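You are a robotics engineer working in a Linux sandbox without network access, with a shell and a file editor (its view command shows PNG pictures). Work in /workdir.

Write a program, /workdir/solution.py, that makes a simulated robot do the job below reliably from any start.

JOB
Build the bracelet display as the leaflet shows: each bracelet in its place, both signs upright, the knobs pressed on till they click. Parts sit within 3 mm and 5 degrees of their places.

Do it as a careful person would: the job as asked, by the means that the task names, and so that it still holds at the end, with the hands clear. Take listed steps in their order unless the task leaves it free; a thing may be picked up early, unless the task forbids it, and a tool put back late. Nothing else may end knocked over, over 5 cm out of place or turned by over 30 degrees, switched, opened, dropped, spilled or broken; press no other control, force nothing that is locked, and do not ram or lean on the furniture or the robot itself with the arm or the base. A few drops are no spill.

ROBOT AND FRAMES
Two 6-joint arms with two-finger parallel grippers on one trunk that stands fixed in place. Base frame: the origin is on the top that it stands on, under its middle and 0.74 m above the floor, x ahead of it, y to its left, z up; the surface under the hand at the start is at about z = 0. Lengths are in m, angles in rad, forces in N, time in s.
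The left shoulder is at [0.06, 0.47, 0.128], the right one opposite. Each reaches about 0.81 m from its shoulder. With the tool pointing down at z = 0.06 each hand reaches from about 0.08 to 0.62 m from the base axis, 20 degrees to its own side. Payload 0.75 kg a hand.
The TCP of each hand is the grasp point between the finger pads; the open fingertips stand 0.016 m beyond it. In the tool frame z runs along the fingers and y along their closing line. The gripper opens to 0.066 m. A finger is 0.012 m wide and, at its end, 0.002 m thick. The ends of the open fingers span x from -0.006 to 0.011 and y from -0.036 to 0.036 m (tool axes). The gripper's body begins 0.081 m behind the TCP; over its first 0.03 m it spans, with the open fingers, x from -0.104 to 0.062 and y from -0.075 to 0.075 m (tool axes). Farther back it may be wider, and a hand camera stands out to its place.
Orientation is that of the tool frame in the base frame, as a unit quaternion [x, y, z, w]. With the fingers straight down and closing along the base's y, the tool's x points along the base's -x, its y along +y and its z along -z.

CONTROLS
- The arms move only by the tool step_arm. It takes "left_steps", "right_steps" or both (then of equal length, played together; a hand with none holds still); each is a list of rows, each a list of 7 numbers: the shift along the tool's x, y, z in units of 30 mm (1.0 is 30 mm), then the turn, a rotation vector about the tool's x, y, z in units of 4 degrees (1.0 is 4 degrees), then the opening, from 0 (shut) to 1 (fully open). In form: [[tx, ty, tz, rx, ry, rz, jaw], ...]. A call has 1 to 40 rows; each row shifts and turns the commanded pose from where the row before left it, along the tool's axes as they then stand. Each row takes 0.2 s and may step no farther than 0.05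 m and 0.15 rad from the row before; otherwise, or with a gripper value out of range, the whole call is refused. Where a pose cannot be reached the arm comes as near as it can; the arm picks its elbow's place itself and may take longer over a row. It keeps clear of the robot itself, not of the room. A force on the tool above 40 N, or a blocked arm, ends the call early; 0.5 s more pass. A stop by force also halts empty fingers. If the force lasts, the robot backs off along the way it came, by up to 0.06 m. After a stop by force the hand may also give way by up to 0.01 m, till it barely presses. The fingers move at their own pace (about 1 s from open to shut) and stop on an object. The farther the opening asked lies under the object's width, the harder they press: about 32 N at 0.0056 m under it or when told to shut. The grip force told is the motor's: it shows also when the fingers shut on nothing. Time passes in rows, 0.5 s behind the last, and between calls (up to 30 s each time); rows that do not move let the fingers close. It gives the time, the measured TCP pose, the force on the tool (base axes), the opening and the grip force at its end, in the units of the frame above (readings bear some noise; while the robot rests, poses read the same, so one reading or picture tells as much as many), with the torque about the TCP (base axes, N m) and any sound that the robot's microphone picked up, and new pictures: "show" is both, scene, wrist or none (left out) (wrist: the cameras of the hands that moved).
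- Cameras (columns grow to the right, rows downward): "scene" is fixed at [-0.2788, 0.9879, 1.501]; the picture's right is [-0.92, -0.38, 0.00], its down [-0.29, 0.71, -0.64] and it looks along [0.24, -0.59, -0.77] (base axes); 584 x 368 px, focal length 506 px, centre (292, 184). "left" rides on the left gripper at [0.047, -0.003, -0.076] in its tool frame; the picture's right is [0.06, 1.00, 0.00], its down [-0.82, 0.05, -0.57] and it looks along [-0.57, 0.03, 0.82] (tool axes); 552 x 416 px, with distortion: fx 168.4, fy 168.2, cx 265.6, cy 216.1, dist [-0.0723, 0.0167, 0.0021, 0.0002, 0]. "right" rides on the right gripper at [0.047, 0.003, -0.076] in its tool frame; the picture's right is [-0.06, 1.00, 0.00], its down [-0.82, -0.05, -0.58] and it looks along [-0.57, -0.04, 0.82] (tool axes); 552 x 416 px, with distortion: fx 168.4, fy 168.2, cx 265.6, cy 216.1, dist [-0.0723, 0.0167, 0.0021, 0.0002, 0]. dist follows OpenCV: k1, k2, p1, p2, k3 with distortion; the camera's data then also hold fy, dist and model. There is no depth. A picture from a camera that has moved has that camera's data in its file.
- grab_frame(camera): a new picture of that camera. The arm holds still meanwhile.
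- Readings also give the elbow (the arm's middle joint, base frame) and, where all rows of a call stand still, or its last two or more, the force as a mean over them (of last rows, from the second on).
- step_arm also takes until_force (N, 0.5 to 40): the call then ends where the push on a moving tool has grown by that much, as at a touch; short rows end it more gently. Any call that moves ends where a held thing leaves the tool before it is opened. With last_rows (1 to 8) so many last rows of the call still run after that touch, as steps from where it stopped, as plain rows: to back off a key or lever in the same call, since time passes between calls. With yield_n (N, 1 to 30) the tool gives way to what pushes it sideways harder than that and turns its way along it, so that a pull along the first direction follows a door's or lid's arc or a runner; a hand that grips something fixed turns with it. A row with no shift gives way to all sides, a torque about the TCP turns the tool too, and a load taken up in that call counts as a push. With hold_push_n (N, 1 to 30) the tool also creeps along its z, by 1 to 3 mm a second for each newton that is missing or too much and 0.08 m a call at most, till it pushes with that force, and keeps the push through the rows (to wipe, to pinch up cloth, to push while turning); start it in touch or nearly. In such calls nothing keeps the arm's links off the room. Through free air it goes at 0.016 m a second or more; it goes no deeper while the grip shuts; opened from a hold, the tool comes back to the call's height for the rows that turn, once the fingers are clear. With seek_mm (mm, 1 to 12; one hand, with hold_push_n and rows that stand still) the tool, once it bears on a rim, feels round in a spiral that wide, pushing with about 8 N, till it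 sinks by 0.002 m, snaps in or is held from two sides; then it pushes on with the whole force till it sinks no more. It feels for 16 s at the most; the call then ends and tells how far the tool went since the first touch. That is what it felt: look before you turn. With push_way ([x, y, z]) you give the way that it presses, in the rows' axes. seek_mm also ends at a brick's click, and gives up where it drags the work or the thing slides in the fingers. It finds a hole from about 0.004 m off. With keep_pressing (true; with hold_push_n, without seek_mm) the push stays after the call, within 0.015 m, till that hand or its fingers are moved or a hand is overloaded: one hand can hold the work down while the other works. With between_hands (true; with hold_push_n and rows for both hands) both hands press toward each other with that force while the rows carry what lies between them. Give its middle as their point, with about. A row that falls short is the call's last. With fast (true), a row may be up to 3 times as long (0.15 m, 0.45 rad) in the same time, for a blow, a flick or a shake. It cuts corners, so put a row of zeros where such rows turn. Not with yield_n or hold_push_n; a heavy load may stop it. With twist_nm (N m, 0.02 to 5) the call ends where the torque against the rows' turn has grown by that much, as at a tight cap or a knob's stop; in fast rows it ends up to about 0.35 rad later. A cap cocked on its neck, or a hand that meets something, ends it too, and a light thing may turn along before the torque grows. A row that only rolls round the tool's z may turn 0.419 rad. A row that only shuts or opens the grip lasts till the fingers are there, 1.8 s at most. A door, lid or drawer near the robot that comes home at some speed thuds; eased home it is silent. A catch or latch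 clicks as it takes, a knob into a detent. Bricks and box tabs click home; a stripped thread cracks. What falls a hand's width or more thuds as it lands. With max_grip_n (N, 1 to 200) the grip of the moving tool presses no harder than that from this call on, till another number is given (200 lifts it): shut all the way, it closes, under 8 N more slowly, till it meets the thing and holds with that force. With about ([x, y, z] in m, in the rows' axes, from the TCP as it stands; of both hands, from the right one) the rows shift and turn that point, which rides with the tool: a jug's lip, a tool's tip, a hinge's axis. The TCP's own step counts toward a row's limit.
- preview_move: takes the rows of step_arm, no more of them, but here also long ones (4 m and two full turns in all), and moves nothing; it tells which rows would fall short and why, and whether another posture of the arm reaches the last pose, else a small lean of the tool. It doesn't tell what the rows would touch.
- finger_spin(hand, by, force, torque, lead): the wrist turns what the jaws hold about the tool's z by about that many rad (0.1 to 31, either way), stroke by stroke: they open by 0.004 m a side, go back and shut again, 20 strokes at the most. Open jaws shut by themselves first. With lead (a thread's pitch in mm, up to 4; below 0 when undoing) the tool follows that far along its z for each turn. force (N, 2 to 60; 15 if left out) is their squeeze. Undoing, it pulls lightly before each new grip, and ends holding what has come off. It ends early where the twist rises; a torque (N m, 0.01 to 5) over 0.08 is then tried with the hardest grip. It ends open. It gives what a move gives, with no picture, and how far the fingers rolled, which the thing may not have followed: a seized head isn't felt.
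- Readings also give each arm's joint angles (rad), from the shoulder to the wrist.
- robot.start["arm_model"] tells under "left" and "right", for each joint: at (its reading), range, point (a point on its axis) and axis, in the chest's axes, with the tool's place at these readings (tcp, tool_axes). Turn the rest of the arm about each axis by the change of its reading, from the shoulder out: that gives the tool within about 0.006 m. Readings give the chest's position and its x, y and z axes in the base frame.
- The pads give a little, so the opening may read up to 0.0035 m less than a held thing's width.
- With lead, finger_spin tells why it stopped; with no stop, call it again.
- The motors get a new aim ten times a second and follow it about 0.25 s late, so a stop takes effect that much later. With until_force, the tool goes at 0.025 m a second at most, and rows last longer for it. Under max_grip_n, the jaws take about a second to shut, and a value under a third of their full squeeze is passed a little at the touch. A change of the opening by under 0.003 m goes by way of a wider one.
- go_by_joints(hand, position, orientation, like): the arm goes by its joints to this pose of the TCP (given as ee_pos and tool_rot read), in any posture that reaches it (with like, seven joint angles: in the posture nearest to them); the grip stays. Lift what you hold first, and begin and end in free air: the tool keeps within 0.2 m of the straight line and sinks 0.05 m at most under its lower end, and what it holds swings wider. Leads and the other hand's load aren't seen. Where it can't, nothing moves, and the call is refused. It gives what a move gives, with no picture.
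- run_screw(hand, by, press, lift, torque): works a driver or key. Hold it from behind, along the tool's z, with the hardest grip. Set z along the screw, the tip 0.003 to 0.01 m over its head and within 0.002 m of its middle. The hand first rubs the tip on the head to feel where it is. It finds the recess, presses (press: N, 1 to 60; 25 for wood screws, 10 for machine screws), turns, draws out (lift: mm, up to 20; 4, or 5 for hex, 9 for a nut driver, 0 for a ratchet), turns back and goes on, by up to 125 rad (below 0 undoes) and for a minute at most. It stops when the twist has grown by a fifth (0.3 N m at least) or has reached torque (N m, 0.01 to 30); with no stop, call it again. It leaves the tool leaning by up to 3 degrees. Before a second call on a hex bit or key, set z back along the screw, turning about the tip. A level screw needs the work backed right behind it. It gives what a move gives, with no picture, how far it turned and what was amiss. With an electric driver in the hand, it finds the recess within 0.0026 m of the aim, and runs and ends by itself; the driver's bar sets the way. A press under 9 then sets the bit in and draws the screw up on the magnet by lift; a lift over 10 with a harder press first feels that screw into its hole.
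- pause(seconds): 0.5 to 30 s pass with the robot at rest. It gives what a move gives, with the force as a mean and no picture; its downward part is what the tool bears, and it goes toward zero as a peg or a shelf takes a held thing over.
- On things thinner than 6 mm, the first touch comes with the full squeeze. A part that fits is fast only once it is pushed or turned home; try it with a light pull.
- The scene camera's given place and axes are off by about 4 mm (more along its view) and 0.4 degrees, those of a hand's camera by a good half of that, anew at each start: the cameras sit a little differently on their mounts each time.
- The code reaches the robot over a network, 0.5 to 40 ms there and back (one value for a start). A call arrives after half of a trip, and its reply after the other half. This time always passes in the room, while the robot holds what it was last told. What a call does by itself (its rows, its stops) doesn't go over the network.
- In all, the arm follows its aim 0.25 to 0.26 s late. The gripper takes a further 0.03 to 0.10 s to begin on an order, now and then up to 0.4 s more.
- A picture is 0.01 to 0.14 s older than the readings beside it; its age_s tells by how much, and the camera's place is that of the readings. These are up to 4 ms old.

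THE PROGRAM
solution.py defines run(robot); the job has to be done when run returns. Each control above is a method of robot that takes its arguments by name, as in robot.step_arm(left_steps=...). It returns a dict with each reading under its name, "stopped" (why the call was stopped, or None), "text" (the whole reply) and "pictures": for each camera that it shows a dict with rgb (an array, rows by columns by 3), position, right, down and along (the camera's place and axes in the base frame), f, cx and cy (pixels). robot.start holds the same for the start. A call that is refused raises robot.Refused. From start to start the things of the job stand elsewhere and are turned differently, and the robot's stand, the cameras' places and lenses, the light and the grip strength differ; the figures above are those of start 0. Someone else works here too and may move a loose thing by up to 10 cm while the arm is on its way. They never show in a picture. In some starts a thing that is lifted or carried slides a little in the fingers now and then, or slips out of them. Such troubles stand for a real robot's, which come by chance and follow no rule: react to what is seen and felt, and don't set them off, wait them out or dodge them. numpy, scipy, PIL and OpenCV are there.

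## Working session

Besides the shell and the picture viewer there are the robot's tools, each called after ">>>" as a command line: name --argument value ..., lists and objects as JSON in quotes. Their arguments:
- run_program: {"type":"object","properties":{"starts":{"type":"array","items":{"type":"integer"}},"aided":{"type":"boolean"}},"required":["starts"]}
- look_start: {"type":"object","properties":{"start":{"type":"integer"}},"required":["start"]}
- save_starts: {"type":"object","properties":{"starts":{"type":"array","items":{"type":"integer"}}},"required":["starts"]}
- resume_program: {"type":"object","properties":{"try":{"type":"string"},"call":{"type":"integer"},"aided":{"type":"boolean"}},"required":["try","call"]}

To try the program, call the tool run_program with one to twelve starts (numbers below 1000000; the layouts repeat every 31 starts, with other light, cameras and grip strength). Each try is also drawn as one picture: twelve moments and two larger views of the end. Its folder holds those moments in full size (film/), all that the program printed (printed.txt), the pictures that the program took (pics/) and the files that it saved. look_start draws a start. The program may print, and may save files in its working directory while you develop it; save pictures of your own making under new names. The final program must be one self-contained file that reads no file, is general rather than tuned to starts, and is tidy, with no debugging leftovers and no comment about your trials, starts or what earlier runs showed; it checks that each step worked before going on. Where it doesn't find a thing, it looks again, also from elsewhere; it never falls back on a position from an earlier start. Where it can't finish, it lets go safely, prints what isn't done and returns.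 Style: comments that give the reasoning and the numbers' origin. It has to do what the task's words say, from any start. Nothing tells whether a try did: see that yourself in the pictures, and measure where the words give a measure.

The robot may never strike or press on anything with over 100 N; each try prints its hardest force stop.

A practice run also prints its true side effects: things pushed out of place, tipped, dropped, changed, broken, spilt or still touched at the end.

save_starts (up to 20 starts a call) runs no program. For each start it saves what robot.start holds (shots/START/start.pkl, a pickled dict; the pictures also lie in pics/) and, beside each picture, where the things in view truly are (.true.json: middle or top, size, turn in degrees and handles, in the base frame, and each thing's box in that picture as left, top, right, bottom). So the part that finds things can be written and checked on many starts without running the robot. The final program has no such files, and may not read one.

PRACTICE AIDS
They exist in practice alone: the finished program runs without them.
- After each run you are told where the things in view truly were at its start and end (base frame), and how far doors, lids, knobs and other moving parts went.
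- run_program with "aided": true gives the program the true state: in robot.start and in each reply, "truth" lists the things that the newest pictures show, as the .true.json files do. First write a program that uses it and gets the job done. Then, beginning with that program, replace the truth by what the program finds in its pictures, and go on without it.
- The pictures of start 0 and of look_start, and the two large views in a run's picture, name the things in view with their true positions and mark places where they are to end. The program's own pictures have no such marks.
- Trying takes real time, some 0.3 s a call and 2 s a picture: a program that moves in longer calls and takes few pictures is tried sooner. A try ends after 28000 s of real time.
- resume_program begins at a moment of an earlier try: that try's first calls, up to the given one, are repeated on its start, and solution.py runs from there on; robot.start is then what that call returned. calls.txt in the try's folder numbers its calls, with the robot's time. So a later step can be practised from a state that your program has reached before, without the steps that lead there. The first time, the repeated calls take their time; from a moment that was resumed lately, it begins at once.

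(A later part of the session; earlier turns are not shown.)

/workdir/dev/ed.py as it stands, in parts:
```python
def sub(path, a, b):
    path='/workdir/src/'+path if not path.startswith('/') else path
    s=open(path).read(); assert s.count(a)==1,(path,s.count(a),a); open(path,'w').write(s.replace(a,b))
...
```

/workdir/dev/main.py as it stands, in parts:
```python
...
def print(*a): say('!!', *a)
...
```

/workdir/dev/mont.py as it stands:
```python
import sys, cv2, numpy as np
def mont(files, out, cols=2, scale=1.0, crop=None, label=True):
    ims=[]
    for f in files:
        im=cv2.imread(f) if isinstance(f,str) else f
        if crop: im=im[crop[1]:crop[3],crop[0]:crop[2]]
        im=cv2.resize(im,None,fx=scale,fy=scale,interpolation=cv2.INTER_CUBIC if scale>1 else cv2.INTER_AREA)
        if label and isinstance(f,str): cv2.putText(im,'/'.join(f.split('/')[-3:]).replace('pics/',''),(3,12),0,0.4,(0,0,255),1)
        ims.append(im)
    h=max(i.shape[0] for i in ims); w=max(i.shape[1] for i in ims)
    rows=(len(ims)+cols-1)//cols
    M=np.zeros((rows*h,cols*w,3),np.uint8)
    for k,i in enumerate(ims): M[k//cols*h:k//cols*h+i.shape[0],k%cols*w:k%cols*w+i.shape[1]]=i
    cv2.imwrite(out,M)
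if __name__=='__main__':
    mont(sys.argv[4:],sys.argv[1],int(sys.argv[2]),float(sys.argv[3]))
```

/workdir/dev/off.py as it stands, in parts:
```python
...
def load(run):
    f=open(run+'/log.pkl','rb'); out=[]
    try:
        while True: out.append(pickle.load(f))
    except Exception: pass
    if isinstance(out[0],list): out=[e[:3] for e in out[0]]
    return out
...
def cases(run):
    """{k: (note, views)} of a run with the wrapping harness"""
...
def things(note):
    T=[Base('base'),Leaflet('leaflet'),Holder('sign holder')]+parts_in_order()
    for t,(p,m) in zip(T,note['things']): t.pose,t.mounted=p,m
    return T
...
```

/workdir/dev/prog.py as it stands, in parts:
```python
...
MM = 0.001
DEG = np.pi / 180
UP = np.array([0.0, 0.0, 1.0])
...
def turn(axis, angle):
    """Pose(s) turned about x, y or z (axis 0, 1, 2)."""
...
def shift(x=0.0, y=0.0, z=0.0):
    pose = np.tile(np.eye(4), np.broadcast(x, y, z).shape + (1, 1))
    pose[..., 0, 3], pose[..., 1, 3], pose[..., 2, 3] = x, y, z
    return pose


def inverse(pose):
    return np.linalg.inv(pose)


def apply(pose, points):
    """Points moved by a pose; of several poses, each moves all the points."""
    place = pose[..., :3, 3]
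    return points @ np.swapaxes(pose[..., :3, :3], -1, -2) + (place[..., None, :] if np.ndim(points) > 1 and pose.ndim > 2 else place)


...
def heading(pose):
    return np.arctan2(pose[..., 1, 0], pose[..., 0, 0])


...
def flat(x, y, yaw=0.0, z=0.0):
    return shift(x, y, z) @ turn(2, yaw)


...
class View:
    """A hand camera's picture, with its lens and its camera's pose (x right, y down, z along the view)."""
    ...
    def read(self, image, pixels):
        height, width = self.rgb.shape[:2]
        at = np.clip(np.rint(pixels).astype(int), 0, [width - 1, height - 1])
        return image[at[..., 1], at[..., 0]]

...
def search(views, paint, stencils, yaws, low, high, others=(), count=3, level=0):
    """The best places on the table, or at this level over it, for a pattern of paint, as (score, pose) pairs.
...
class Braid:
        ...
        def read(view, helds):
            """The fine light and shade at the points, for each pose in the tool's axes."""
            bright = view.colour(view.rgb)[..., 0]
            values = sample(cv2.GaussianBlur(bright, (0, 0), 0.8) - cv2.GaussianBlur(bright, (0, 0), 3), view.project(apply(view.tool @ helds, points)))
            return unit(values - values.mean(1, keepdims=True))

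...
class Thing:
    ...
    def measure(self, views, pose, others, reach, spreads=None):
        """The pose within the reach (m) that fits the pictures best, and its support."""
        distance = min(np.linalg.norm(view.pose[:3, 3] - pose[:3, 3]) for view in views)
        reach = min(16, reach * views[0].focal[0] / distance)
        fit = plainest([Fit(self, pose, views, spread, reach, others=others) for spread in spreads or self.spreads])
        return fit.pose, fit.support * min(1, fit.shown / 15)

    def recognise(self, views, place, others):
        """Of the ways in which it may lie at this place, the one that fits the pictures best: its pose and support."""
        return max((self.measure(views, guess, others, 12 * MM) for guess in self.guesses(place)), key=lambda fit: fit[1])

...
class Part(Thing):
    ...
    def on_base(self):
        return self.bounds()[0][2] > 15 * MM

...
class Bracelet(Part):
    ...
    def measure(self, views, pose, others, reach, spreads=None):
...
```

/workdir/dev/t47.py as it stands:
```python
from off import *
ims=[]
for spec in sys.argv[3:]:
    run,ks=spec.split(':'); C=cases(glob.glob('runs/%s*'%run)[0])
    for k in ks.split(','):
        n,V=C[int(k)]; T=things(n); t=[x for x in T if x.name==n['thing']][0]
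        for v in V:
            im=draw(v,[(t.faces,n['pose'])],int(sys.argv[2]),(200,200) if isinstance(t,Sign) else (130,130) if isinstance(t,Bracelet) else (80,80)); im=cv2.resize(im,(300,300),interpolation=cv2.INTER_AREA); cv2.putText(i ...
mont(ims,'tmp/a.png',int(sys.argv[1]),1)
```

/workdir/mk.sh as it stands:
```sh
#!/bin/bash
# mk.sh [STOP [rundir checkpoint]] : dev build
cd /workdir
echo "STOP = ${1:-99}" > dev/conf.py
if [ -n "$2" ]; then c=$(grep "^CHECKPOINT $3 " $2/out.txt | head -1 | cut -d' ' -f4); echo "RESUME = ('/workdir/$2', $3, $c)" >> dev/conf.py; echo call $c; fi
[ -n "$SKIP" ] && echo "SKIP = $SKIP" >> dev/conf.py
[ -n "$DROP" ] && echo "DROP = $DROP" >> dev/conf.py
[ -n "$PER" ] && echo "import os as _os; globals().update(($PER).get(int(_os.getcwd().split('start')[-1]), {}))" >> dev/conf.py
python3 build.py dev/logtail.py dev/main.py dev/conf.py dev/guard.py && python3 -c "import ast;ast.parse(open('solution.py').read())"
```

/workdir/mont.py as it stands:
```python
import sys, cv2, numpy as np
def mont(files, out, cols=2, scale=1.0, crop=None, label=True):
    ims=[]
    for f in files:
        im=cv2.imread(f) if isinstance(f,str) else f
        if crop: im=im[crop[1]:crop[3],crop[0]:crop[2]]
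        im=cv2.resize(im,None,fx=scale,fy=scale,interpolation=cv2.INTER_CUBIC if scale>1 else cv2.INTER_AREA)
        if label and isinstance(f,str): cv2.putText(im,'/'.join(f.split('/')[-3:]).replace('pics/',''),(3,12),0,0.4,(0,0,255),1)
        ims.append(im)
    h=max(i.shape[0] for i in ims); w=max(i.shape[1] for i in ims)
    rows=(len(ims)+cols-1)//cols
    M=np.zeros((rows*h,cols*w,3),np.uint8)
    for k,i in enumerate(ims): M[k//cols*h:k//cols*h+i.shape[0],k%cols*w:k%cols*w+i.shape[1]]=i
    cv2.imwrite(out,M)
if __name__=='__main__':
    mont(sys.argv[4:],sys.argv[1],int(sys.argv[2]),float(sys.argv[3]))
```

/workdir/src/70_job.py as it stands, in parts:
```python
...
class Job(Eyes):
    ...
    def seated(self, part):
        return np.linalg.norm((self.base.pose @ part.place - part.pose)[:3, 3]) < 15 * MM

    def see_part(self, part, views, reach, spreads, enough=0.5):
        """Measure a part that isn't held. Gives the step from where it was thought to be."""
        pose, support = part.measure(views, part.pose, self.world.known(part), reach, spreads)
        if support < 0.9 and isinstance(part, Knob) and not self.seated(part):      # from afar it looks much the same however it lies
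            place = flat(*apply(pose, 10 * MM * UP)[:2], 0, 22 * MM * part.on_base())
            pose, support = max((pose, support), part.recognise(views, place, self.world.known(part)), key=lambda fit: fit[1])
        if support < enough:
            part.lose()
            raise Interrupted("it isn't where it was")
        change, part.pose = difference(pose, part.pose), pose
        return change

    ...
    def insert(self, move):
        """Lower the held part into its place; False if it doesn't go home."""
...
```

```bash
cd /workdir; for r in runs/028_* runs/030_* runs/031_*; do grep -q "CHECKPOINT 8 " $r/out.txt && { echo "== $r"; sed -n "/CHECKPOINT 8 /,/CHECKPOINT 9 /p" $r/out.txt | grep -v "CHECK\|base#\|settle\|release" | cut -c1-100 | head -4; }; done 2>/dev/null | head -130; cat dev/off.py
```

```text
== runs/028_start38
top c495 r g0 y180 l12 $1.8 
 look#87 0.85 [-0.4 -1.5 3.2][-0.6 1.8 0.1] T[-0.3 -1.4 1.3]y-0t33
 last#88 0.88 [-0.1 0.1 -1.1][-0.1 0.0 0.0]
 held#89 0.83 w12.2 [-0.5 0.2 -0.6][-0.2 -0.2 -0.0]
== runs/028_start40
top c529 r g0 y180 l0 $0.2 
 look#88 0.89 [0.4 -0.6 2.0][-6.4 3.1 0.1] T[-0.9 -0.3 -0.7]y1t9
 last#89 0.92 [-0.8 0.1 0.4][0.0 -0.1 -0.2]
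 held#90 0.92 w11.9 [0.9 0.2 -0.6][-0.3 -0.2 -0.3]
== runs/028_start42
top c580 r g0 y180 l0 $0.0 
 look#120 0.76 [-2.3 -4.1 6.9][-2.2 38.4 0.5] T[-0.4 0.2 1.8]y0
top c585 r g0 y0 l0 $0.0 
 look#121 0.76 [-1.0 1.0 1.3][-0.8 4.5 -0.0] T[-0.1 -0.9 0.5]y0
== runs/028_start44
top c494 r g0 y0 l0 $0.4 
 look#83 0.87 [1.7 -0.6 3.4][-5.8 -9.9 -0.1] T[-0.3 0.3 -0.8]y0
 last#84 0.91 [-0.2 -0.4 -0.6][0.0 0.0 0.1]
 held#85 0.91 w12.0 [0.8 0.4 0.7][-0.5 0.1 0.6]
== runs/028_start46
top c555 r g0 y180 l0 $0.2 
 look#97 0.85 [-0.1 0.7 4.3][2.0 -7.4 -0.1] T[0.5 -0.7 -0.7]y0
 last#98 0.85 [0.4 -0.2 -0.5][0.0 0.0 0.1]
 held#99 0.92 w12.0 [0.5 -0.2 -0.1][0.4 -0.2 -0.0]
== runs/028_start64
top c518 r g0 y180 l0 $0.3 
 look#97 0.92 [-0.1 -0.7 1.7][2.7 -0.8 0.2] T[-0.4 -1.7 -0.2]y-0t6
 last#98 0.95 [-0.3 -0.0 0.4][0.0 0.0 -0.0]
 held#99 0.93 w11.9 [0.7 -0.1 -0.3][0.1 -0.2 -0.3]
== runs/028_start66
top c576 r g0 y180 l-12 $0.8 
 look#106 0.87 [-1.0 0.2 -2.3][-2.0 -5.9 -0.3] T[0.9 -0.7 0.4]y1
 last#107 0.91 [0.2 0.1 0.2][-0.1 0.1 0.0]
 held#108 0.85 w11.8 [0.4 -0.2 0.3][0.4 -0.8 0.0]
== runs/028_start98
top c644 l g0 y180 l-24 $2.6 
 look#116 0.94 [-1.4 -1.0 2.6][0.4 1.0 -0.1] T[4.3 2.6 -0.8]y0
 last#117 0.93 [0.1 -0.2 0.0][-0.1 0.1 0.0]
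 held#118 0.93 w11.8 [0.1 -0.2 0.4][0.3 -0.5 0.4]
== runs/030_start16
top c531 r g0 y180 l0 $0.3 
 look#97 0.91 [-0.5 -0.6 -0.3][-7.9 -4.7 0.1] T[0.4 -1.0 0.6]y0
 last#98 0.94 [0.7 -0.0 0.5][0.0 0.0 0.1]
 held#99 0.94 w11.9 [0.8 -0.2 -0.6][0.1 -0.1 0.2]
== runs/030_start18
top c544 r g0 y180 l0 $0.2 
 look#102 0.94 [0.4 0.4 0.9][-0.5 1.2 0.0] T[0.5 -0.6 0.1]y0
 last#103 0.93 [0.2 -0.2 -1.1][0.1 0.0 -0.0]
 held#104 0.93 w12.0 [0.4 0.0 -0.3][0.1 0.2 0.1]
== runs/030_start19
top c730 r g0 y180 l0 $0.5 
 look#121 0.92 [1.8 0.8 -0.2][2.4 -5.5 -0.2] T[0.1 1.4 -0.7]y-0
 last#122 0.88 [-0.2 0.1 -0.7][-0.1 0.0 0.0]
 held#123 0.89 w11.8 [0.3 -0.9 0.4][0.5 -0.5 0.0]
== runs/030_start20
top c423 r g0 y180 l-12 $0.9 
 look#83 0.96 [-0.1 -0.7 1.5][-0.1 -1.4 -0.2] T[0.4 0.6 -0.3]y1
 last#84 0.94 [0.1 -0.2 0.1][-0.1 0.0 0.1]
 held#85 0.92 w11.5 [1.7 -0.1 -0.1][-0.0 0.0 0.1]
== runs/030_start21
top c549 r g0 y0 l0 $0.5 
 look#95 0.92 [-0.1 -0.0 1.2][-0.6 2.0 -0.2] T[-0.4 2.2 1.9]y-0
 last#96 0.91 [-0.1 -0.9 0.4][0.1 -0.0 -0.0]
 held#97 0.90 w11.9 [1.1 -0.4 -0.4][0.2 -0.4 -0.0]
== runs/030_start23
top c400 r g0 y180 l0 $0.2 
 look#83 0.83 [-0.1 1.2 1.4][-0.8 2.3 0.1] T[-3.4 -0.8 0.9]y-0
 last#84 0.76 [-0.0 1.3 -0.5][-0.1 -0.0 0.0]
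!! top bar: it isn't in the fingers
== runs/030_start24
top c485 r g0 y180 l0 $0.0 
 look#85 0.90 [0.6 -0.9 1.5][-1.4 4.1 -0.3] T[-0.0 -1.1 1.1]y1t7
 last#86 0.93 [-0.8 0.9 1.3][-0.1 -0.0 0.1]
 held#87 0.95 w12.3 [-0.1 -0.1 -1.4][-0.1 -0.5 -0.0]
== runs/030_start25
top c520 r g0 y180 l0 $0.1 
 look#96 0.90 [0.4 -0.7 3.4][-6.0 5.6 -0.2] T[-1.2 -1.8 -1.0]y0t7
 last#97 0.88 [-0.3 -0.1 0.2][0.0 -0.1 -0.2]
 held#98 0.90 w12.0 [-0.4 0.3 1.5][-0.4 -0.1 -0.3]
== runs/030_start33
top c121 r g0 y180 l0 $0.3 
 look#17 0.91 [-0.3 -1.1 1.5][0.9 -0.5 0.1] T[0.4 0.4 -0.1]y-0t6
 last#18 0.95 [-0.1 -0.7 -1.2][0.1 0.2 0.0]
 held#19 0.92 w11.8 [-0.1 0.0 -0.6][-0.1 0.1 -0.2]
== runs/030_start35
top c117 r g0 y180 l-12 $0.8 
 look#17 0.90 [-1.7 1.4 -0.5][-1.5 -6.4 -0.1] T[0.9 0.2 -0.4]y0
 last#18 0.92 [0.4 -0.3 0.2][-0.1 0.0 0.0]
 held#19 0.91 w11.8 [0.6 -0.1 0.2][-0.2 -0.8 -0.3]
== runs/031_start26
top c644 r g0 y0 l0 $0.4 
 look#115 0.94 [2.1 3.0 -2.8][3.1 4.6 -0.3] T[-0.5 -2.5 2.6]y0
 last#116 0.93 [-0.1 -0.1 0.4][0.0 -0.0 0.0]
 held#117 0.93 w11.8 [-0.1 -0.1 -0.3][0.1 -0.3 0.2]
== runs/031_start28
top c444 r g0 y0 l0 $0.0 
 look#85 0.90 [1.0 -0.8 9.6][-3.3 -9.3 -0.4] T[0.3 -3.1 0.4]y0
 last#86 0.89 [-0.0 0.1 -0.4][0.1 0.0 -0.2]
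 held#87 0.87 w11.8 [-0.4 0.2 0.8][-0.4 -0.3 0.1]
== runs/031_start29
top c683 r g0 y0 l0 $0.3 
 look#123 0.89 [2.0 1.5 -0.1][-1.2 -0.3 0.4] T[-0.5 -1.4 0.8]y-1t3
 last#124 0.93 [-0.3 -0.0 0.3][0.0 0.1 0.0]
 held#125 0.94 w11.6 [0.5 -0.2 -1.1][0.2 0.2 -0.2]
== runs/031_start30
top c477 r g0 y0 l0 $0.3 
 look#88 0.66 [-3.5 -1.2 4.7][-2.4 -3.8 0.5] T[3.1 -1.6 2.1]y-0
 last#89 0.60 [-0.1 0.2 -0.2][0.0 -0.0 -0.1]
!! top bar: it isn't in the fingers
== runs/031_start33
top c148 r g0 y180 l0 $0.3 
 look#20 0.93 [0.4 -0.3 0.9][2.7 -0.8 0.3] T[0.4 0.1 0.1]y-0t6
 last#21 0.93 [-0.2 -0.4 0.2][0.0 0.0 0.1]
 held#22 0.90 w11.9 [0.1 -0.1 -0.4][0.0 0.0 0.4]
== runs/031_start35
top c126 r g0 y0 l12 $0.8 
 look#17 0.83 [-1.3 1.6 1.4][1.4 4.8 -0.2] T[-0.5 0.6 -1.9]y1
 last#18 0.86 [0.2 0.1 -0.5][0.0 -0.1 0.1]
 held#19 0.68 w12.3 [1.0 -2.0 -0.0][0.8 1.0 0.0]
== runs/031_start39
top c528 r g0 y180 l0 $0.3 
 look#99 0.90 [1.1 1.0 -2.9][6.1 0.8 -0.1] T[-0.7 -1.1 2.3]y0t17
 last#100 0.91 [-0.1 0.2 0.6][-0.0 -0.0 -0.0]
 held#101 0.86 w11.8 [0.6 0.2 -0.5][-0.5 0.1 0.2]
== runs/031_start45
top c582 r g0 y0 l0 $0.2 
 look#102 0.87 [1.4 0.7 0.7][-0.9 -19.3 0.2] T[1.2 -1.9 0.9]y-0
top c587 r g0 y0 l0 $0.1 
 look#103 0.82 [0.3 -0.2 -0.4][0.4 0.7 -0.2] T[0.8 -1.7 1.3]y0
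import sys,pickle,json,glob,time; sys.path.insert(0,'/workdir/dev'); sys.path.insert(0,'/workdir')
from prog import *
from mont import mont
np.set_printoptions(linewidth=200,suppress=True,precision=2)
class Fake:
    def __init__(s,start): s.start=start
def load(run):
    f=open(run+'/log.pkl','rb'); out=[]
    try:
        while True: out.append(pickle.load(f))
    except Exception: pass
    if isinstance(out[0],list): out=[e[:3] for e in out[0]]
    return out
def pic(p):
    return p if p['rgb'].ndim==3 else dict(p,rgb=cv2.imdecode(p['rgb'],1))
def draw(v,items,scale=2,crop=None):
    im=cv2.resize(v.rgb[...,::-1].copy(),None,fx=scale,fy=scale,interpolation=cv2.INTER_CUBIC); allp=[]
    for faces,pose in items:
        for pieces,paint in faces:
            P,px,n=v.outline(pieces,pose,v.hidden); allp.append(px)
            for p in px: cv2.circle(im,tuple(np.rint(((p+.5)*scale-.5)*16).astype(int)),12,(0,255,0),-1,cv2.LINE_AA,4)
    if crop:
        allp=np.vstack(allp); c=(allp.min(0)+allp.max(0))/2 if len(allp) else np.array([276,150])
        im=cv2.getRectSubPix(im,(int(crop[0]*scale),int(crop[1]*scale)),tuple(map(float,c*scale)))
    return im
def replay(run):
    """views of an e2 run with calibration redone; cached"""
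    import os
    log=load(run); rb=Fake(log[0][2]); arms={s:Arm(rb,s) for s in('right','left')}; C=Calibration(list(arms.values())); V=[]; truth={}
    for e in log:
        if e[0]=='note':
            if e[1]=='view': V[-1].tag=e[2]['tag']
            continue
        n,k,r=e; t=r.get('truth',[]) if isinstance(r,dict) else []; t=t['things'] if isinstance(t,dict) else t
        for x in t: truth[(x['name'],round(x['centre'][0],2),round(x['centre'][1],2))]=x
        if 'right_joint angles' in r:
            for A in arms.values(): A.take(r)
        for side,p in r['pictures'].items():
            if side!='scene':
                A=arms[side]; V.append(View(pic(p),A)); V[-1].tag='start'
    truth=list(truth.values()); b=[t for t in truth if t['name']=='display base'][0]
    if os.path.exists(run+'/cal.pkl'): cal=pickle.load(open(run+'/cal.pkl','rb'))
    else:
        for v in V[:2]: C.see_fingers(v)
        for v in V:
            if v.tag=='base' or (v.tag=='survey' and not any(s[0] is v.arm and s[1] is not None for s in C.evidence)):
                v.update()
                if v.tag=='survey':
                    sc,pose=search([v],WALNUT,Base.stencils,np.arange(0,180,6)*DEG,(.15,-.3),(.55,.15),(),1)[0]
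                    f=max([Fit(Base.faces,pose@turn(2,a),[v],[.03]*3+[.1]*3,16) for a in(0,np.pi)],key=lambda f:f.support)
                    if not C.places: C.places.append(np.r_[f.pose[:2,3],heading(f.pose)])
                else: f=Fit(Base.faces,C.base(),[v],[.02]*3+[.06]*3,16)
                if f.support>.6: C.see_base(v,f)
        cal=(C.places,{s:(a.offsets,a.mount) for s,a in arms.items()}); pickle.dump(cal,open(run+'/cal.pkl','wb'))
    for s,a in arms.items(): a.offsets,a.mount=cal[1][s]
    for v in V: v.update()
    return V,truth,flat(*cal[0][-1])
RUNS=['runs/010_start7']+sorted(r for r in glob.glob('runs/011_*') if not r.endswith('12'))
def tpose(t,z=None):
    return flat(t['centre'][0],t['centre'][1],t['yaw']*DEG,t['foot_top_z'][0] if z is None else z)
def target(v,truth):
    ts=[t for t in truth if t['name']==v.tag]
    return min(ts,key=lambda t:np.linalg.norm(v.project(np.array(t['centre']))-[265,110]))
def crop(v,p,w,h,scale):
    c=v.project(np.array(p)); im=cv2.getRectSubPix(v.rgb[...,::-1].copy(),(w,h),tuple(map(float,c)))
    return cv2.resize(im,None,fx=scale,fy=scale,interpolation=cv2.INTER_CUBIC)
def mine(T,B):
    """truth -> my frame through the base; returns function(t,z)->pose"""
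    b=[t for t in T if t['name']=='display base'][0]; M=B@inverse(flat(b['centre'][0],b['centre'][1],(b['yaw']+90)*DEG))
    return lambda t,z=None: M@tpose(t,z)
def rectify(v,pose,u,w,cell):
    """picture on the plane z=0 of pose; columns x in u, rows y in w (mm)"""
    g=grid((u[0]*MM,w[0]*MM),(u[1]*MM,w[1]*MM),cell*MM); px=v.project(apply(pose,g))
    im=sample(v.rgb[...,::-1].copy(),px,cv2.INTER_CUBIC); im[~v.shows(px)]=(255,0,255); return im
def ck(run,n=0):
    import prog
    u=pickle.Unpickler(open('%s/ck%02d.pkl'%(run,n),'rb')); u.persistent_load=lambda k:getattr(prog,{'_c':'Knob'}.get(k,k)); return u.load()
def allviews(run,job):
    """every hand picture of the run, with the job's calibration"""
    V=[]
    for e in load(run):
        if e[0] in('note','refused'): continue
        r=e[2]
        if 'right_joint angles' in r and e[0]!='grab_frame':
            for a in job.arms: a.take(r)
        for a in job.arms:
            if a.side in r['pictures']: V.append(View(pic(r['pictures'][a.side]),a)); V[-1].truth=r.get('truth')
    return V
def cases(run):
    """{k: (note, views)} of a run with the wrapping harness"""
    log=load(run); rb=Fake(log[0][2]); arms={s:Arm(rb,s) for s in('right','left')}; raw=[]; out={}
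    for e in log:
        if e[0]=='refused': continue
        if e[0]=='note':
            n=e[2]; A=arms[n['side']]; A.offsets,A.mount=n['offsets'],n['mount']; V=[]
            for p,j,o,t in raw[-n['n']:]:
                A.joints,A.opening=j,o; V.append(View(pic(p),A)); V[-1].truth=t['things'] if isinstance(t,dict) else t
            out[n['k']]=(n,V); continue
        r=e[2]
        if e[0]!='grab_frame': last=r
        for s,A in arms.items():
            if s in r['pictures']: A.take(last); raw.append((r['pictures'][s],A.joints,A.opening,r.get('truth')))
    return out
def things(note):
    T=[Base('base'),Leaflet('leaflet'),Holder('sign holder')]+parts_in_order()
    for t,(p,m) in zip(T,note['things']): t.pose,t.mounted=p,m
    return T
def truerr(view,T,thing,pose):
    """truth - mine (mm), through the base"""
    b=[x for x in view.truth if x['name']=='display base']; ts=[x for x in view.truth if x['name']==thing.name]
    if not b or not ts: return np.full(3,np.nan)
    b=b[0]; M=T[0].pose@inverse(flat(b['centre'][0],b['centre'][1],(b['yaw']+90)*DEG))
    h=np.vstack(thing.hull()); c=apply(pose,(h.min(0)+h.max(0))/2)
    return min((apply(M,np.array(x['centre']))-c for x in ts),key=np.linalg.norm)*1e3
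```

```bash
cd /workdir; cat src/20_pictures.py; python3 build.py; python3 dev/t47.py 2 3 030_start23:83 031_start30:88 2>&1 | tail -3
```

```text
# ------------------------------------------------------------------ pictures

WORK_AREA = np.array([[-0.08, -0.60], [0.68, 0.40]])      # the part of the table that the hands can reach


def grid(low, high, cell):
    """Points (rows: y, columns: x) that cover a rectangle of the table."""
    x, y = np.meshgrid(np.arange(low[0], high[0], cell), np.arange(low[1], high[1], cell))
    return np.stack([x, y, 0 * x], -1)


def sample(image, pixels, way=cv2.INTER_LINEAR):
    pixels = pixels.astype(np.float32)
    return cv2.remap(image, pixels[..., 0], pixels[..., 1], way, borderMode=cv2.BORDER_REPLICATE)


class Paint:
    """Ranges of brightness, redness and yellowness (see View.colour); several ranges are alternatives."""

    SOFTNESS = np.float32([0.2, 0.05, 0.06])

    def __init__(self, *ranges, rough=False, fringe=0.2):
        """fringe: by so many pixels its edges may all seem to lie inside or outside of the true ones."""
        self.ranges, self.rough, self.fringe = np.float32(ranges), rough, fringe

    def match(self, colour, shade=0):
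        best = 0
        for low, high in self.ranges.transpose(0, 2, 1):
            beyond = (colour - np.clip(colour, low - np.float32([shade, 0, 0]), high)) / self.SOFTNESS
            best = np.maximum(best, np.exp(-0.5 * (beyond ** 2).sum(-1)))
        return best

    def map(self, view, shade=0):
        """How well each pixel matches, if it may be darker by so much. Braided cord is rough: its brightness varies by 4 %
        or more, the table's by 1 %."""
        colour = view.colour(view.rgb)
        if not self.rough:
            return self.match(colour, shade)
        smooth = cv2.GaussianBlur(colour, (0, 0), 1.5)
        roughness = cv2.GaussianBlur(np.abs(colour - smooth)[..., 0], (0, 0), 1.2)
        return self.match(smooth, shade) * np.clip(roughness / 0.02 - 0.75, 0, 1)


class View:
    """A hand camera's picture, with its lens and its camera's pose (x right, y down, z along the view)."""

    TONES = np.float32([[1 / 3, 1, 0.5], [1 / 3, -1, 0.5], [1 / 3, 0, -1]])      # brightness, redness and yellowness from RGB

    def __init__(self, picture, arm):
        self.rgb = np.asarray(picture["rgb"])
        self.focal = np.array([picture["f"], picture["fy"]])
        self.centre = np.array([picture["cx"], picture["cy"]])
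        self.dist = np.array(picture["dist"], float)
        self.arm, self.joints, self.opening = arm, arm.joints.copy(), arm.opening
        self.update()
        # Most of the work area is bare table: its colour, out of the shadows, tells exposure and colour cast.
        pixels = self.project(grid(*WORK_AREA, 0.015).reshape(-1, 3))
        seen = self.read(self.rgb, pixels[self.shows(pixels)]).astype(np.float32)
        seen = seen[np.argsort(seen.sum(1))][len(seen) // 2:len(seen) * 9 // 10]
        self.white = np.median(seen, axis=0) if len(seen) else np.float32([200, 200, 200])

    def update(self):
        """Take the camera's pose from the arm's calibration, and mask the fingers."""
        self.tool = self.arm.tool(self.joints)
        self.pose = self.tool @ self.arm.mount
        self.hidden = 255 * cv2.dilate(self.mask(fingers(self.opening), self.tool), np.ones((5, 5), np.uint8))
        self.hidden[-30:] = 255      # the palm may show along the lower border
        self.covers = {}
        return self

    def colour(self, rgb):
        """Brightness, redness and yellowness: logarithms of the ratios to the table, whose colour is thus (0, 0, 0)."""
        logs = np.log(np.maximum(rgb, 0) / self.white + np.float32(0.05)) - np.float32(0.05)
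        return logs @ self.TONES

    def project(self, points):
        p = (points - self.pose[:3, 3]) @ self.pose[:3, :3]
        # Points far outside the picture, or behind the camera, are held at three focal lengths.
        z = np.maximum(p[..., 2], np.hypot(p[..., 0], p[..., 1]) / 3 + 1e-9)
        x, y = p[..., 0] / z, p[..., 1] / z
        r2 = x * x + y * y
        k1, k2, p1, p2, k3 = self.dist
        a = 1 + r2 * (k1 + r2 * (k2 + r2 * k3))
        return np.stack([x * a + 2 * p1 * x * y + p2 * (r2 + 2 * x * x),
                         y * a + 2 * p2 * x * y + p1 * (r2 + 2 * y * y)], -1) * self.focal + self.centre

    def read(self, image, pixels):
        height, width = self.rgb.shape[:2]
        at = np.clip(np.rint(pixels).astype(int), 0, [width - 1, height - 1])
        return image[at[..., 1], at[..., 0]]

    def shows(self, pixels, hidden=None, heights=0.0):
        """Whether what lies at these pixels, at these heights, is in sight (see covered)."""
        height, width = self.rgb.shape[:2]
        inside = ((pixels >= 3) & (pixels <= [width - 4, height - 4])).all(-1)
        return inside & (self.read(self.hidden if hidden is None else hidden, pixels) <= np.clip(heights / MM + 1.5, 0, 254))

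    def rims(self, pieces, pose, spacing):
        """For each piece, points round its silhouette, so many pixels apart, and the rim's direction there."""
        eye = apply(inverse(pose), self.pose[:3, 3])
        for piece in pieces:
            rays = unit(piece - eye)
            x, y, z = ahead = unit(rays.sum(0))
            across = np.array([[-z, 0, x], [x * y, -x * x - z * z, y * z]])
            plane = np.float32(rays @ across.T / np.maximum(rays @ ahead, 1e-3)[:, None])
            corners = cv2.convexHull(plane, returnPoints=False)[:, 0]
            if cv2.contourArea(plane[corners], oriented=True) < 0:
                corners = corners[::-1]
            corners = np.append(corners, corners[0])
            arc = np.cumsum(np.append(0, np.linalg.norm(np.diff(rays[corners], axis=0), axis=1) + 1e-9))
            count = max(8, int(arc[-1] * self.focal[0] / spacing))
            at = (np.arange(count) + 0.5) * arc[-1] / count
            edge = np.searchsorted(arc, at) - 1
            along = np.diff(piece[corners], axis=0)[edge]
            points = piece[corners[edge]] + along * ((at - arc[edge]) / np.diff(arc)[edge])[:, None]
            yield apply(pose, points), unit(along) @ pose[:3, :3].T

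    def polygons(self, rims):
        """The rims in the picture, in eighths of a pixel; of those behind the camera, nothing."""
        points = np.vstack(rims)
        ends = np.cumsum([len(rim) for rim in rims])[:-1]
        ahead = (points - self.pose[:3, 3]) @ self.pose[:3, 2] > 0
        pixels = np.rint(self.project(points) * 8).astype(np.int32)
        return [polygon for polygon, shown in zip(np.split(pixels, ends), np.split(ahead, ends)) if shown.any()]

    def filled(self, polygons, values=itertools.repeat(1)):
        mask = np.zeros(self.rgb.shape[:2], np.uint8)
        for polygon, value in zip(polygons, values):
            cv2.fillPoly(mask, [polygon], value, shift=3)
        return mask

    def mask(self, pieces, pose):
        return self.filled(self.polygons([points for points, _ in self.rims(pieces, pose, 1.5)]))

    def covered(self, others):
        """For each pixel, below what height (mm) the fingers or these things may hide what is there: the camera looks down."""
        for thing in others:
            if self.covers.get(thing, [None])[0] is not thing.pose:
                tops = [int(min(apply(thing.pose, piece)[:, 2].max() / MM, 255)) for piece in thing.hull()]
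                rims = [points for points, _ in self.rims(thing.hull(), thing.pose, 2)]
                self.covers[thing] = thing.pose, [(polygon, top) for rim, top in zip(rims, tops) for polygon in self.polygons([rim])]
        covers = sorted((cover for thing in others for cover in self.covers[thing][1]), key=lambda cover: cover[1])
        heights = self.filled([polygon for polygon, _ in covers], [top for _, top in covers])
        return np.maximum(self.hidden, cv2.dilate(heights, np.ones((5, 5), np.uint8)))

    def normals(self, points, along):
        pixels = self.project(points)
        return pixels, unit(self.project(points + 1e-4 * along) - pixels)[:, ::-1] * [1, -1]

    def outline(self, pieces, pose, hidden):
        """Points 3 pixels apart on the outline of all pieces together: in space, in the picture, and the outward normals."""
        rims, along = zip(*self.rims(pieces, pose, 1))
        points = np.vstack(rims)[::3]
        pixels, normals = self.normals(points, np.vstack(along)[::3])
        keep = self.shows(pixels, hidden, points[:, 2])
        if len(pieces) > 1:
            keep &= self.read(self.filled(self.polygons(rims)), pixels + 1.8 * normals) == 0
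        return points[keep], pixels[keep], normals[keep]

    def edges(self, pixels, normals, reach, paint):
        """Along each normal, the best edge within the reach (pixels) with the paint on its inner side; and how good it is, 0 to 1.

        Next to a thing its shadow may be as dark as it is. But a shadow has no hue and fades slowly; so hue counts threefold, and
        of the change over 2 pixels (the blur's width), only what it has beyond the change before and behind.
        """
        steps = np.arange(-reach - 3, reach + 3.1, 0.5)
        values = sample(self.rgb.astype(np.float32), pixels[:, None] + steps[:, None] * normals[:, None], cv2.INTER_CUBIC)
        tones = values / self.white @ (self.TONES * np.float32([1, 3, 3]))
        change = tones[:, 4:] - tones[:, :-4]
        slope = np.linalg.norm(change[:, 3:-3], axis=2)
        peak = (slope[:, 1:-1] >= slope[:, 2:]) & (slope[:, 1:-1] > slope[:, :-2])
        contrast = np.linalg.norm(change[:, 4:-4] - (change[:, :-8] + change[:, 8:]) / 2, axis=2) / (tones[:, 6:-6, 0] + 0.2)
        match = paint.match(self.colour(values))
        merit = peak * contrast / (contrast + 0.1) * (0.15 + 0.85 * match[:, 2:-10]) * (1 - 0.6 * match[:, 10:-2])
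        steps = steps[6:-6]
        best = np.argmax(merit * (1 - 0.4 * np.abs(steps) / reach), axis=1)
        rows = np.arange(len(pixels))
        before, at, after = (slope[rows, best + k] for k in range(3))
        offset = steps[best] + np.clip(0.25 * (before - after) / np.minimum(before - 2 * at + after, -1e-6), -0.5, 0.5)
        return pixels + offset[:, None] * normals, merit[rows, best]


class Fit:
    """Moves a thing until its outline lies on the edges in the pictures.

    spread: how far it may shift along and turn about the axes of frame (standard deviations). reach: how far off it may be at
    first, in pixels. others: things that may hide it. riders: those of them that stand on it, and whose outlines count too.
    """

    def __init__(self, thing, pose, views, spread, reach, frame=None, others=(), riders=()):
        self.first, self.frame = pose, shift(*pose[:3, 3]) if frame is None else frame
        self.faces = [(view, view.covered([other for other in others if other is not owner]), [apply(place, piece) for piece in pieces], paint)
                      for owner, place in [(thing, np.eye(4))] + [(rider, rider.place) for rider in riders]
                      for pieces, paint in owner.faces for view in views]
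        self.step, self.prior = np.zeros(7), np.diag(np.array([*spread, thing.paint.fringe]) ** -2)
        self.pose, self.information, self.shown, self.support = pose, self.prior, 0, 0.0
        while reach > 3:
            self.improve(int(reach))
            reach *= 0.6
        self.improve(3)
        self.improve(2)

    def at(self, step):
        return self.frame @ nudged(np.eye(4), step) @ inverse(self.frame) @ self.first

    def improve(self, reach):
        rows = []
        around = [self.at(self.step[:6] + 1e-5 * e) @ inverse(self.pose) for e in np.eye(6)]
        for view, hidden, pieces, paint in self.faces:
            points, pixels, normals = view.outline(pieces, self.pose, hidden)
            if len(points):
                found, merit = view.edges(pixels + self.step[6] * normals, normals, reach, paint)
                slopes = ((view.project(apply(np.array(around), points)) - pixels) * normals).sum(-1).T / 1e-5
                rows.append(np.c_[slopes, np.ones(len(points)), ((found - pixels) * normals).sum(1) - self.step[6],
                                  merit * view.shows(found, hidden, points[:, 2])])
        if not rows:
            return
        rows = np.vstack(rows)
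        slopes, gaps, trust = rows[:, :7], rows[:, 7], np.clip(rows[:, 8] / 0.4, 0, 1) ** 2
        change = np.zeros(7)
        for scale in np.geomspace(reach / 2, max(0.4, reach / 6), 8):      # far points count less and less
            weights = trust / (1 + ((gaps - slopes @ change) / scale) ** 2) / (1.2 * scale) ** 2
            self.information = slopes.T @ (weights[:, None] * slopes) + self.prior
            change = np.linalg.solve(self.information, slopes.T @ (weights * gaps) - self.prior @ self.step)
        self.step = self.step + change
        self.pose = self.at(self.step[:6])
        self.shown = len(rows)
        self.support = np.mean((np.abs(gaps - slopes @ change) < 1) * np.sqrt(trust))      # the share of the outline that is borne out

    def doubt(self):
        """The covariance of the pose."""
        return np.linalg.inv(self.information)[:6, :6]


def search(views, paint, stencils, yaws, low, high, others=(), count=3, level=0):
    """The best places on the table, or at this level over it, for a pattern of paint, as (score, pose) pairs.

    stencils: (height, inside, outside); the last two tell of x and y (mm) whether the paint should be there, or should not.
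    """
    margin, cell = (0.15, 5 * MM) if len(yaws) > 1 else (0.051, 3 * MM)      # the small things are the round ones
    points = grid(np.subtract(low, margin), np.add(high, margin), cell) + level * UP
    matches = [paint.map(view) for view in views]
    hidden = [view.covered(others) for view in views]
    layers = []
    for height, _, _ in stencils:
        total, weight = np.zeros((2, *points.shape[:2]), np.float32)
        for view, match, covered in zip(views, matches, hidden):
            pixels = view.project(points + height * MM * UP)
            nearness = view.shows(pixels, covered, level + height * MM) * np.linalg.norm(points - view.pose[:3, 3], axis=-1) ** -6
            total += sample(match, pixels) * nearness
            weight += nearness
        layers.append((total / (weight + 1e-6), np.float32(weight > 0)))
    half = int(margin / cell)
    around = grid([-half, -half], [half + 1, half + 1], 1) * cell / MM
    scores = np.zeros((len(yaws), *points.shape[:2]), np.float32)
    for score, yaw in zip(scores, yaws):
        x, y, _ = np.moveaxis(apply(turn(2, -yaw), around), -1, 0)
        for (_, inside, outside), (layer, seen) in zip(stencils, layers):
            for sign, kernel in ((1, np.float32(inside(x, y))), (-1, np.float32(outside(x, y)))):
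                if kernel.any():      # what is out of sight counts for nothing, but two thirds in sight are enough
                    shown = np.maximum(cv2.filter2D(seen, -1, kernel), 0.65 * kernel.sum())
                    score += sign * cv2.filter2D(layer, -1, kernel) / shown / len(stencils)
    best = np.where(((points[..., :2] >= low) & (points[..., :2] <= high)).all(-1), scores.max(0), -1)
    places = []
    for _ in range(count):
        at = np.unravel_index(best.argmax(), best.shape)
        places.append((float(best[at]), flat(*points[at][:2], yaws[scores[:, at[0], at[1]].argmax()], level)))
        best[np.linalg.norm(points - points[at], axis=-1) < 0.02] = -1
    return places
```

View /workdir/tmp/a.png

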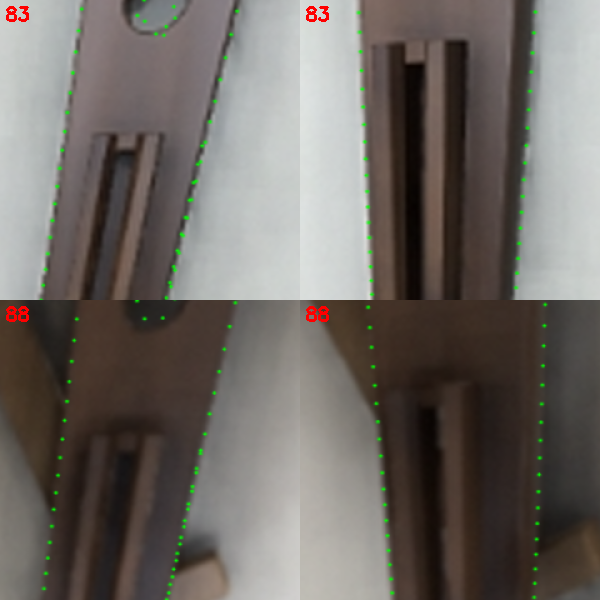

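```bash
cd /workdir; cat > dev/t82.py <<'E'
from off import *
import re
out=[]
for r in sorted(glob.glob('runs/028_*')+glob.glob('runs/030_*')+glob.glob('runs/031_*')):
    txt=open(r+'/out.txt').read()
    m=re.search(r'CHECKPOINT 8 .*?look#(\d+)',txt,re.S)
    if not m: continue
    k=int(m.group(1)); n,V=cases(r)[k]; T=things(n); bar=T[11]
    tr=[x for x in V[-1].truth if x['name']=='top bar']
    out.append((r,k,n,[(v.rgb,v.focal,v.centre,v.dist,v.pose,v.tool,v.hidden,v.white) for v in V],tr))
pickle.dump(out,open('tmp/barcases.pkl','wb'))
E
cat > dev/t83.py <<'E'
from off import *
def views(raw):
    V=[]
    for a in raw:
        v=View.__new__(View); v.rgb,v.focal,v.centre,v.dist,v.pose,v.tool,v.hidden,v.white=a; v.covers={}; V.append(v)
    return V
if __name__=='__main__':
  for r,k,n,raw,tr in pickle.load(open('tmp/barcases.pkl','rb')):
    V=views(raw); T=things(n); bar=T[11]; others=[t for t in T if t.pose is not None and t is not bar]; p=n['pose']
    row=[]
    for roll in (0,-45,-25,25,45):
        q,s=bar.measure(V,p@shift(z=4*MM)@turn(0,roll*DEG)@shift(z=-4*MM),others,8*MM)
        row.append('%.2f r%3.0f y%4.1f'%(s,np.arcsin(q[2,1])/DEG,apply(inverse(p),apply(q,15*MM*UP))[1]*1e3))
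    print(r[5:],'p%3.0f'%(np.arcsin(p[2,0])/DEG),'|'.join(row),'t',tr and tr[0]['tilt'])
E
cd dev; (cd ..; time python3 dev/t82.py; time python3 dev/t83.py)
```

```text
028_start38 p -0 0.86 r 32 y-0.0|0.72 r -3 y 6.4|0.72 r  9 y 3.7|0.85 r 32 y-0.0|0.61 r 48 y-4.3 t 33
028_start40 p -4 0.88 r 12 y-0.0|0.78 r-22 y 6.5|0.87 r  8 y 0.7|0.88 r 13 y-0.1|0.86 r 13 y-0.1 t 9
028_start42 p -0 0.76 r -4 y 0.1|0.63 r -8 y 1.0|0.77 r -4 y 0.0|0.75 r -4 y 0.1|0.40 r 39 y-3.1 t 0
028_start44 p -0 0.86 r -4 y-0.0|0.82 r-25 y 5.3|0.89 r -3 y-0.2|0.90 r  2 y-0.8|0.82 r 30 y-6.4 t 0
028_start46 p  1 0.87 r -2 y 0.3|0.80 r-20 y 3.8|0.79 r-20 y 3.8|0.76 r 16 y-3.1|0.75 r 17 y-3.2 t 0
028_start64 p -6 0.92 r  0 y 0.0|0.83 r-22 y 4.6|0.84 r-22 y 4.6|0.80 r 14 y-2.3|0.84 r 11 y-1.9 t 6
028_start66 p  0 0.88 r -1 y 0.1|0.79 r-20 y 4.0|0.80 r-20 y 4.0|0.79 r 16 y-3.2|0.81 r 16 y-3.2 t 0
028_start98 p  0 0.94 r -1 y 0.0|0.81 r-29 y 5.5|0.81 r-29 y 5.5|0.89 r  7 y-1.4|0.78 r 27 y-5.6 t 0
030_start16 p  0 0.92 r -1 y 0.0|0.76 r-19 y 5.1|0.92 r -1 y 0.0|0.77 r 20 y-3.4|0.83 r 36 y-6.8 t 0
030_start18 p -0 0.94 r  0 y 0.0|0.82 r-27 y 5.4|0.91 r -6 y 1.1|0.83 r 28 y-5.6|0.83 r 28 y-5.6 t 0
030_start19 p  0 0.92 r -5 y-0.0|0.83 r-25 y 5.1|0.92 r -6 y 0.1|0.93 r  1 y-1.0|0.83 r 30 y-6.7 t 0
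030_start20 p  0 0.95 r -1 y 0.1|0.82 r-26 y 5.3|0.82 r-26 y 5.3|0.83 r  9 y-1.5|0.81 r 28 y-5.5 t 0
030_start21 p -1 0.90 r  1 y 0.1|0.84 r-29 y 5.6|0.87 r -9 y 1.8|0.85 r 26 y-5.1|0.86 r 26 y-5.1 t 0
030_start23 p -1 0.84 r 34 y-0.2|0.94 r -3 y 6.8|0.92 r -3 y 6.8|0.85 r 34 y-0.2|0.75 r 51 y-4.7 t 0
030_start24 p -3 0.91 r -6 y-0.0|0.86 r-17 y 1.9|0.84 r-16 y 1.9|0.82 r 20 y-5.4|0.81 r 20 y-5.4 t 7
030_start25 p -4 0.90 r  9 y-0.0|0.79 r-27 y 7.0|0.85 r  6 y 0.6|0.88 r  9 y-0.1|0.74 r 27 y-4.5 t 7
030_start33 p -7 0.91 r  1 y 0.0|0.86 r-23 y 5.0|0.84 r-23 y 4.9|0.84 r 12 y-1.9|0.84 r 12 y-1.9 t 6
030_start35 p  1 0.91 r  1 y 0.0|0.80 r-20 y 4.2|0.78 r-20 y 4.2|0.91 r -2 y 0.4|0.73 r 12 y-2.1 t 0
031_start26 p -0 0.93 r  0 y-0.1|0.79 r-10 y 1.6|0.79 r-11 y 1.9|0.82 r 22 y-4.5|0.83 r 22 y-4.6 t 0
031_start28 p -0 0.91 r -1 y-0.0|0.84 r-21 y 5.1|0.91 r -2 y 0.1|0.79 r 18 y-3.2|0.82 r 34 y-6.6 t 0
031_start29 p  2 0.89 r  0 y-0.0|0.79 r-14 y 2.6|0.87 r -8 y 1.3|0.80 r 27 y-5.4|0.80 r 27 y-5.4 t 3
031_start30 p  0 0.68 r-33 y 0.1|0.66 r-60 y 5.8|0.69 r-33 y 0.2|0.79 r  4 y-7.3|0.79 r  4 y-7.3 t 0
031_start33 p -6 0.94 r  0 y 0.0|0.83 r-23 y 4.8|0.84 r-23 y 4.8|0.84 r 11 y-1.8|0.84 r 14 y-2.3 t 6
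031_start35 p -0 0.81 r 11 y-0.1|0.84 r-24 y 6.4|0.91 r  0 y 1.5|0.83 r 11 y-0.1|0.82 r 31 y-5.1 t 0
031_start39 p  3 0.89 r 17 y 0.0|0.80 r-18 y 6.6|0.89 r 17 y 0.1|0.90 r 17 y-0.0|0.89 r 18 y-0.2 t 17
031_start45 p -1 0.85 r -0 y-0.1|0.79 r-17 y 3.0|0.77 r-16 y 3.0|0.76 r 24 y-5.0|0.76 r 24 y-5.0 t 0
031_start47 p  0 0.93 r -2 y 0.0|0.77 r-21 y 5.1|0.94 r -2 y 0.0|0.92 r -2 y-0.0|0.80 r 34 y-6.6 t 0
real	1m3.608s
user	1m1.708s
sys	0m1.432s

real	0m22.175s
user	0m22.077s
sys	0m0.134s
```

```bash
cd /workdir; cat dev/ed.py; cat > dev/t84.py <<'E'
from t83 import *
for r,k,n,raw,tr in pickle.load(open('tmp/barcases.pkl','rb')):
    V=views(raw); T=things(n); bar=T[11]; others=[t for t in T if t.pose is not None and t is not bar]; p=n['pose']
    p,s=bar.measure(V,p,others,6*MM)
    t=time.time()
    q,s2=bar.recognise(V,flat(*apply(p,10*MM*UP)[:2],heading(p)),others)
    print(r[5:],'%.2f r%3.0f z%4.1f'%(s,np.arcsin(p[2,1])/DEG,p[2,3]*1e3),'-> %.2f r%3.0f z%4.1f'%(s2,np.arcsin(q[2,1])/DEG,q[2,3]*1e3),'t',tr[0]['tilt'],'%.1fs'%(time.time()-t), '<<' if s2>s+.01 else '')
E
python3 dev/t84.py
```

```text
def sub(path, a, b):
    path='/workdir/src/'+path if not path.startswith('/') else path
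    s=open(path).read(); assert s.count(a)==1,(path,s.count(a),a); open(path,'w').write(s.replace(a,b))
def cut(path, a, b, new):
    """replace from the start of a up to the start of b (None: the end)"""
    path='/workdir/src/'+path if not path.startswith('/') else path
    s=open(path).read(); i=s.index(a); j=len(s) if b is None else s.index(b,i); open(path,'w').write(s[:i]+new+s[j:])
028_start38 0.86 r 32 z 7.1 -> 0.85 r 32 z 7.1 t 33 0.9s 
028_start40 0.87 r 12 z 8.6 -> 0.89 r 11 z 8.5 t 9 0.9s <<
028_start42 0.76 r -4 z11.1 -> 0.76 r -4 z11.1 t 0 1.0s 
028_start44 0.87 r -4 z 0.8 -> 0.88 r -4 z 0.8 t 0 0.8s <<
028_start46 0.86 r -2 z14.7 -> 0.85 r -1 z14.7 t 0 0.7s 
028_start64 0.92 r  0 z 9.6 -> 0.93 r -0 z 9.6 t 6 0.8s <<
028_start66 0.85 r -0 z-0.2 -> 0.88 r -1 z-0.2 t 0 0.8s <<
028_start98 0.95 r -2 z 1.3 -> 0.95 r -1 z 1.3 t 0 0.8s 
030_start16 0.92 r -1 z 1.9 -> 0.92 r -1 z 1.9 t 0 0.8s 
030_start18 0.93 r  0 z 0.3 -> 0.94 r  0 z 0.3 t 0 0.8s <<
030_start19 0.92 r -5 z 0.6 -> 0.93 r -6 z 0.6 t 0 0.8s <<
030_start20 0.94 r -1 z 0.1 -> 0.96 r -0 z 0.2 t 0 0.8s <<
030_start21 0.90 r  0 z-0.6 -> 0.92 r  1 z-0.6 t 0 0.8s <<
030_start23 0.85 r 33 z 1.7 -> 0.94 r -3 z 0.5 t 0 0.8s <<
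030_start24 0.90 r -6 z 8.2 -> 0.88 r  2 z 7.8 t 7 0.8s 
030_start25 0.88 r  9 z10.8 -> 0.90 r  9 z10.8 t 7 0.6s <<
030_start33 0.91 r  1 z 8.8 -> 0.91 r  1 z 8.8 t 6 0.7s 
030_start35 0.90 r  1 z-0.5 -> 0.91 r  1 z-0.5 t 0 0.8s <<
031_start26 0.93 r -0 z-0.2 -> 0.93 r  0 z-0.2 t 0 0.7s 
031_start28 0.91 r -1 z 1.7 -> 0.91 r -1 z 1.7 t 0 0.6s 
031_start29 0.88 r -0 z 4.3 -> 0.89 r  0 z 4.3 t 3 0.8s 
031_start30 0.67 r-33 z12.1 -> 0.79 r  4 z12.3 t 0 0.9s <<
031_start33 0.93 r  0 z 8.9 -> 0.94 r  0 z 8.9 t 6 0.6s 
031_start35 0.82 r 11 z 1.6 -> 0.90 r  0 z 0.1 t 0 0.8s <<
031_start39 0.89 r 17 z 4.9 -> 0.89 r 17 z 4.9 t 17 0.8s 
031_start45 0.86 r -1 z12.4 -> 0.86 r -1 z12.4 t 0 0.8s 
031_start47 0.94 r -2 z 2.0 -> 0.94 r -2 z 2.0 t 0 0.7s 
```

```bash
cd /workdir; cat > /tmp/e.py <<'E'
import sys; sys.path.insert(0,'/workdir/dev')
from ed import *
sub('70_job.py','''        if support < 0.9 and isinstance(part, Knob) and not self.seated(part):      # from afar it looks much the same however it lies
            place = flat(*apply(pose, 10 * MM * UP)[:2], 0, 22 * MM * part.on_base())
''','''        # From afar a knob looks much the same however it lies, and so does the bar, flat or rolled; a wrong way fits under 0.9.
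        if support < 0.9 and isinstance(part, (Knob, Bar)) and spreads is part.spreads:
            place = flat(*apply(pose, 10 * MM * UP)[:2], heading(pose), 22 * MM * part.on_base())
''')
E
python3 /tmp/e.py
PER="{s: dict(SKIP=[2,3,4,5,6,7], DROP=[9,10], STOP=11) for s in (33,35,47,61)}" ./mk.sh; tail -c 600 solution.py
```

```text
    dy = wrap((yaw - heading(G)) * len(p.turns)) / len(p.turns) / DEG * (len(p.turns) < 24)
        out.append('%s %.1f/%.0f/%.0f/%d' % (p.name[:4], np.linalg.norm(c[:2] - G[:2, 3]) * 1e3, (x['foot_top_z'][0] - G[2, 3]) * 1e3, dy, x['tilt']))
    return ' '.join(out)
STOP = 99
import os as _os; globals().update(({s: dict(SKIP=[2,3,4,5,6,7], DROP=[9,10], STOP=11) for s in (33,35,47,61)}).get(int(_os.getcwd().split('start')[-1]), {}))

_run = run
def run(robot):
    import traceback
    try: _run(robot)
    except Exception as e:
        say(traceback.format_exc()); _print('EXC', repr(e)[:100])
```

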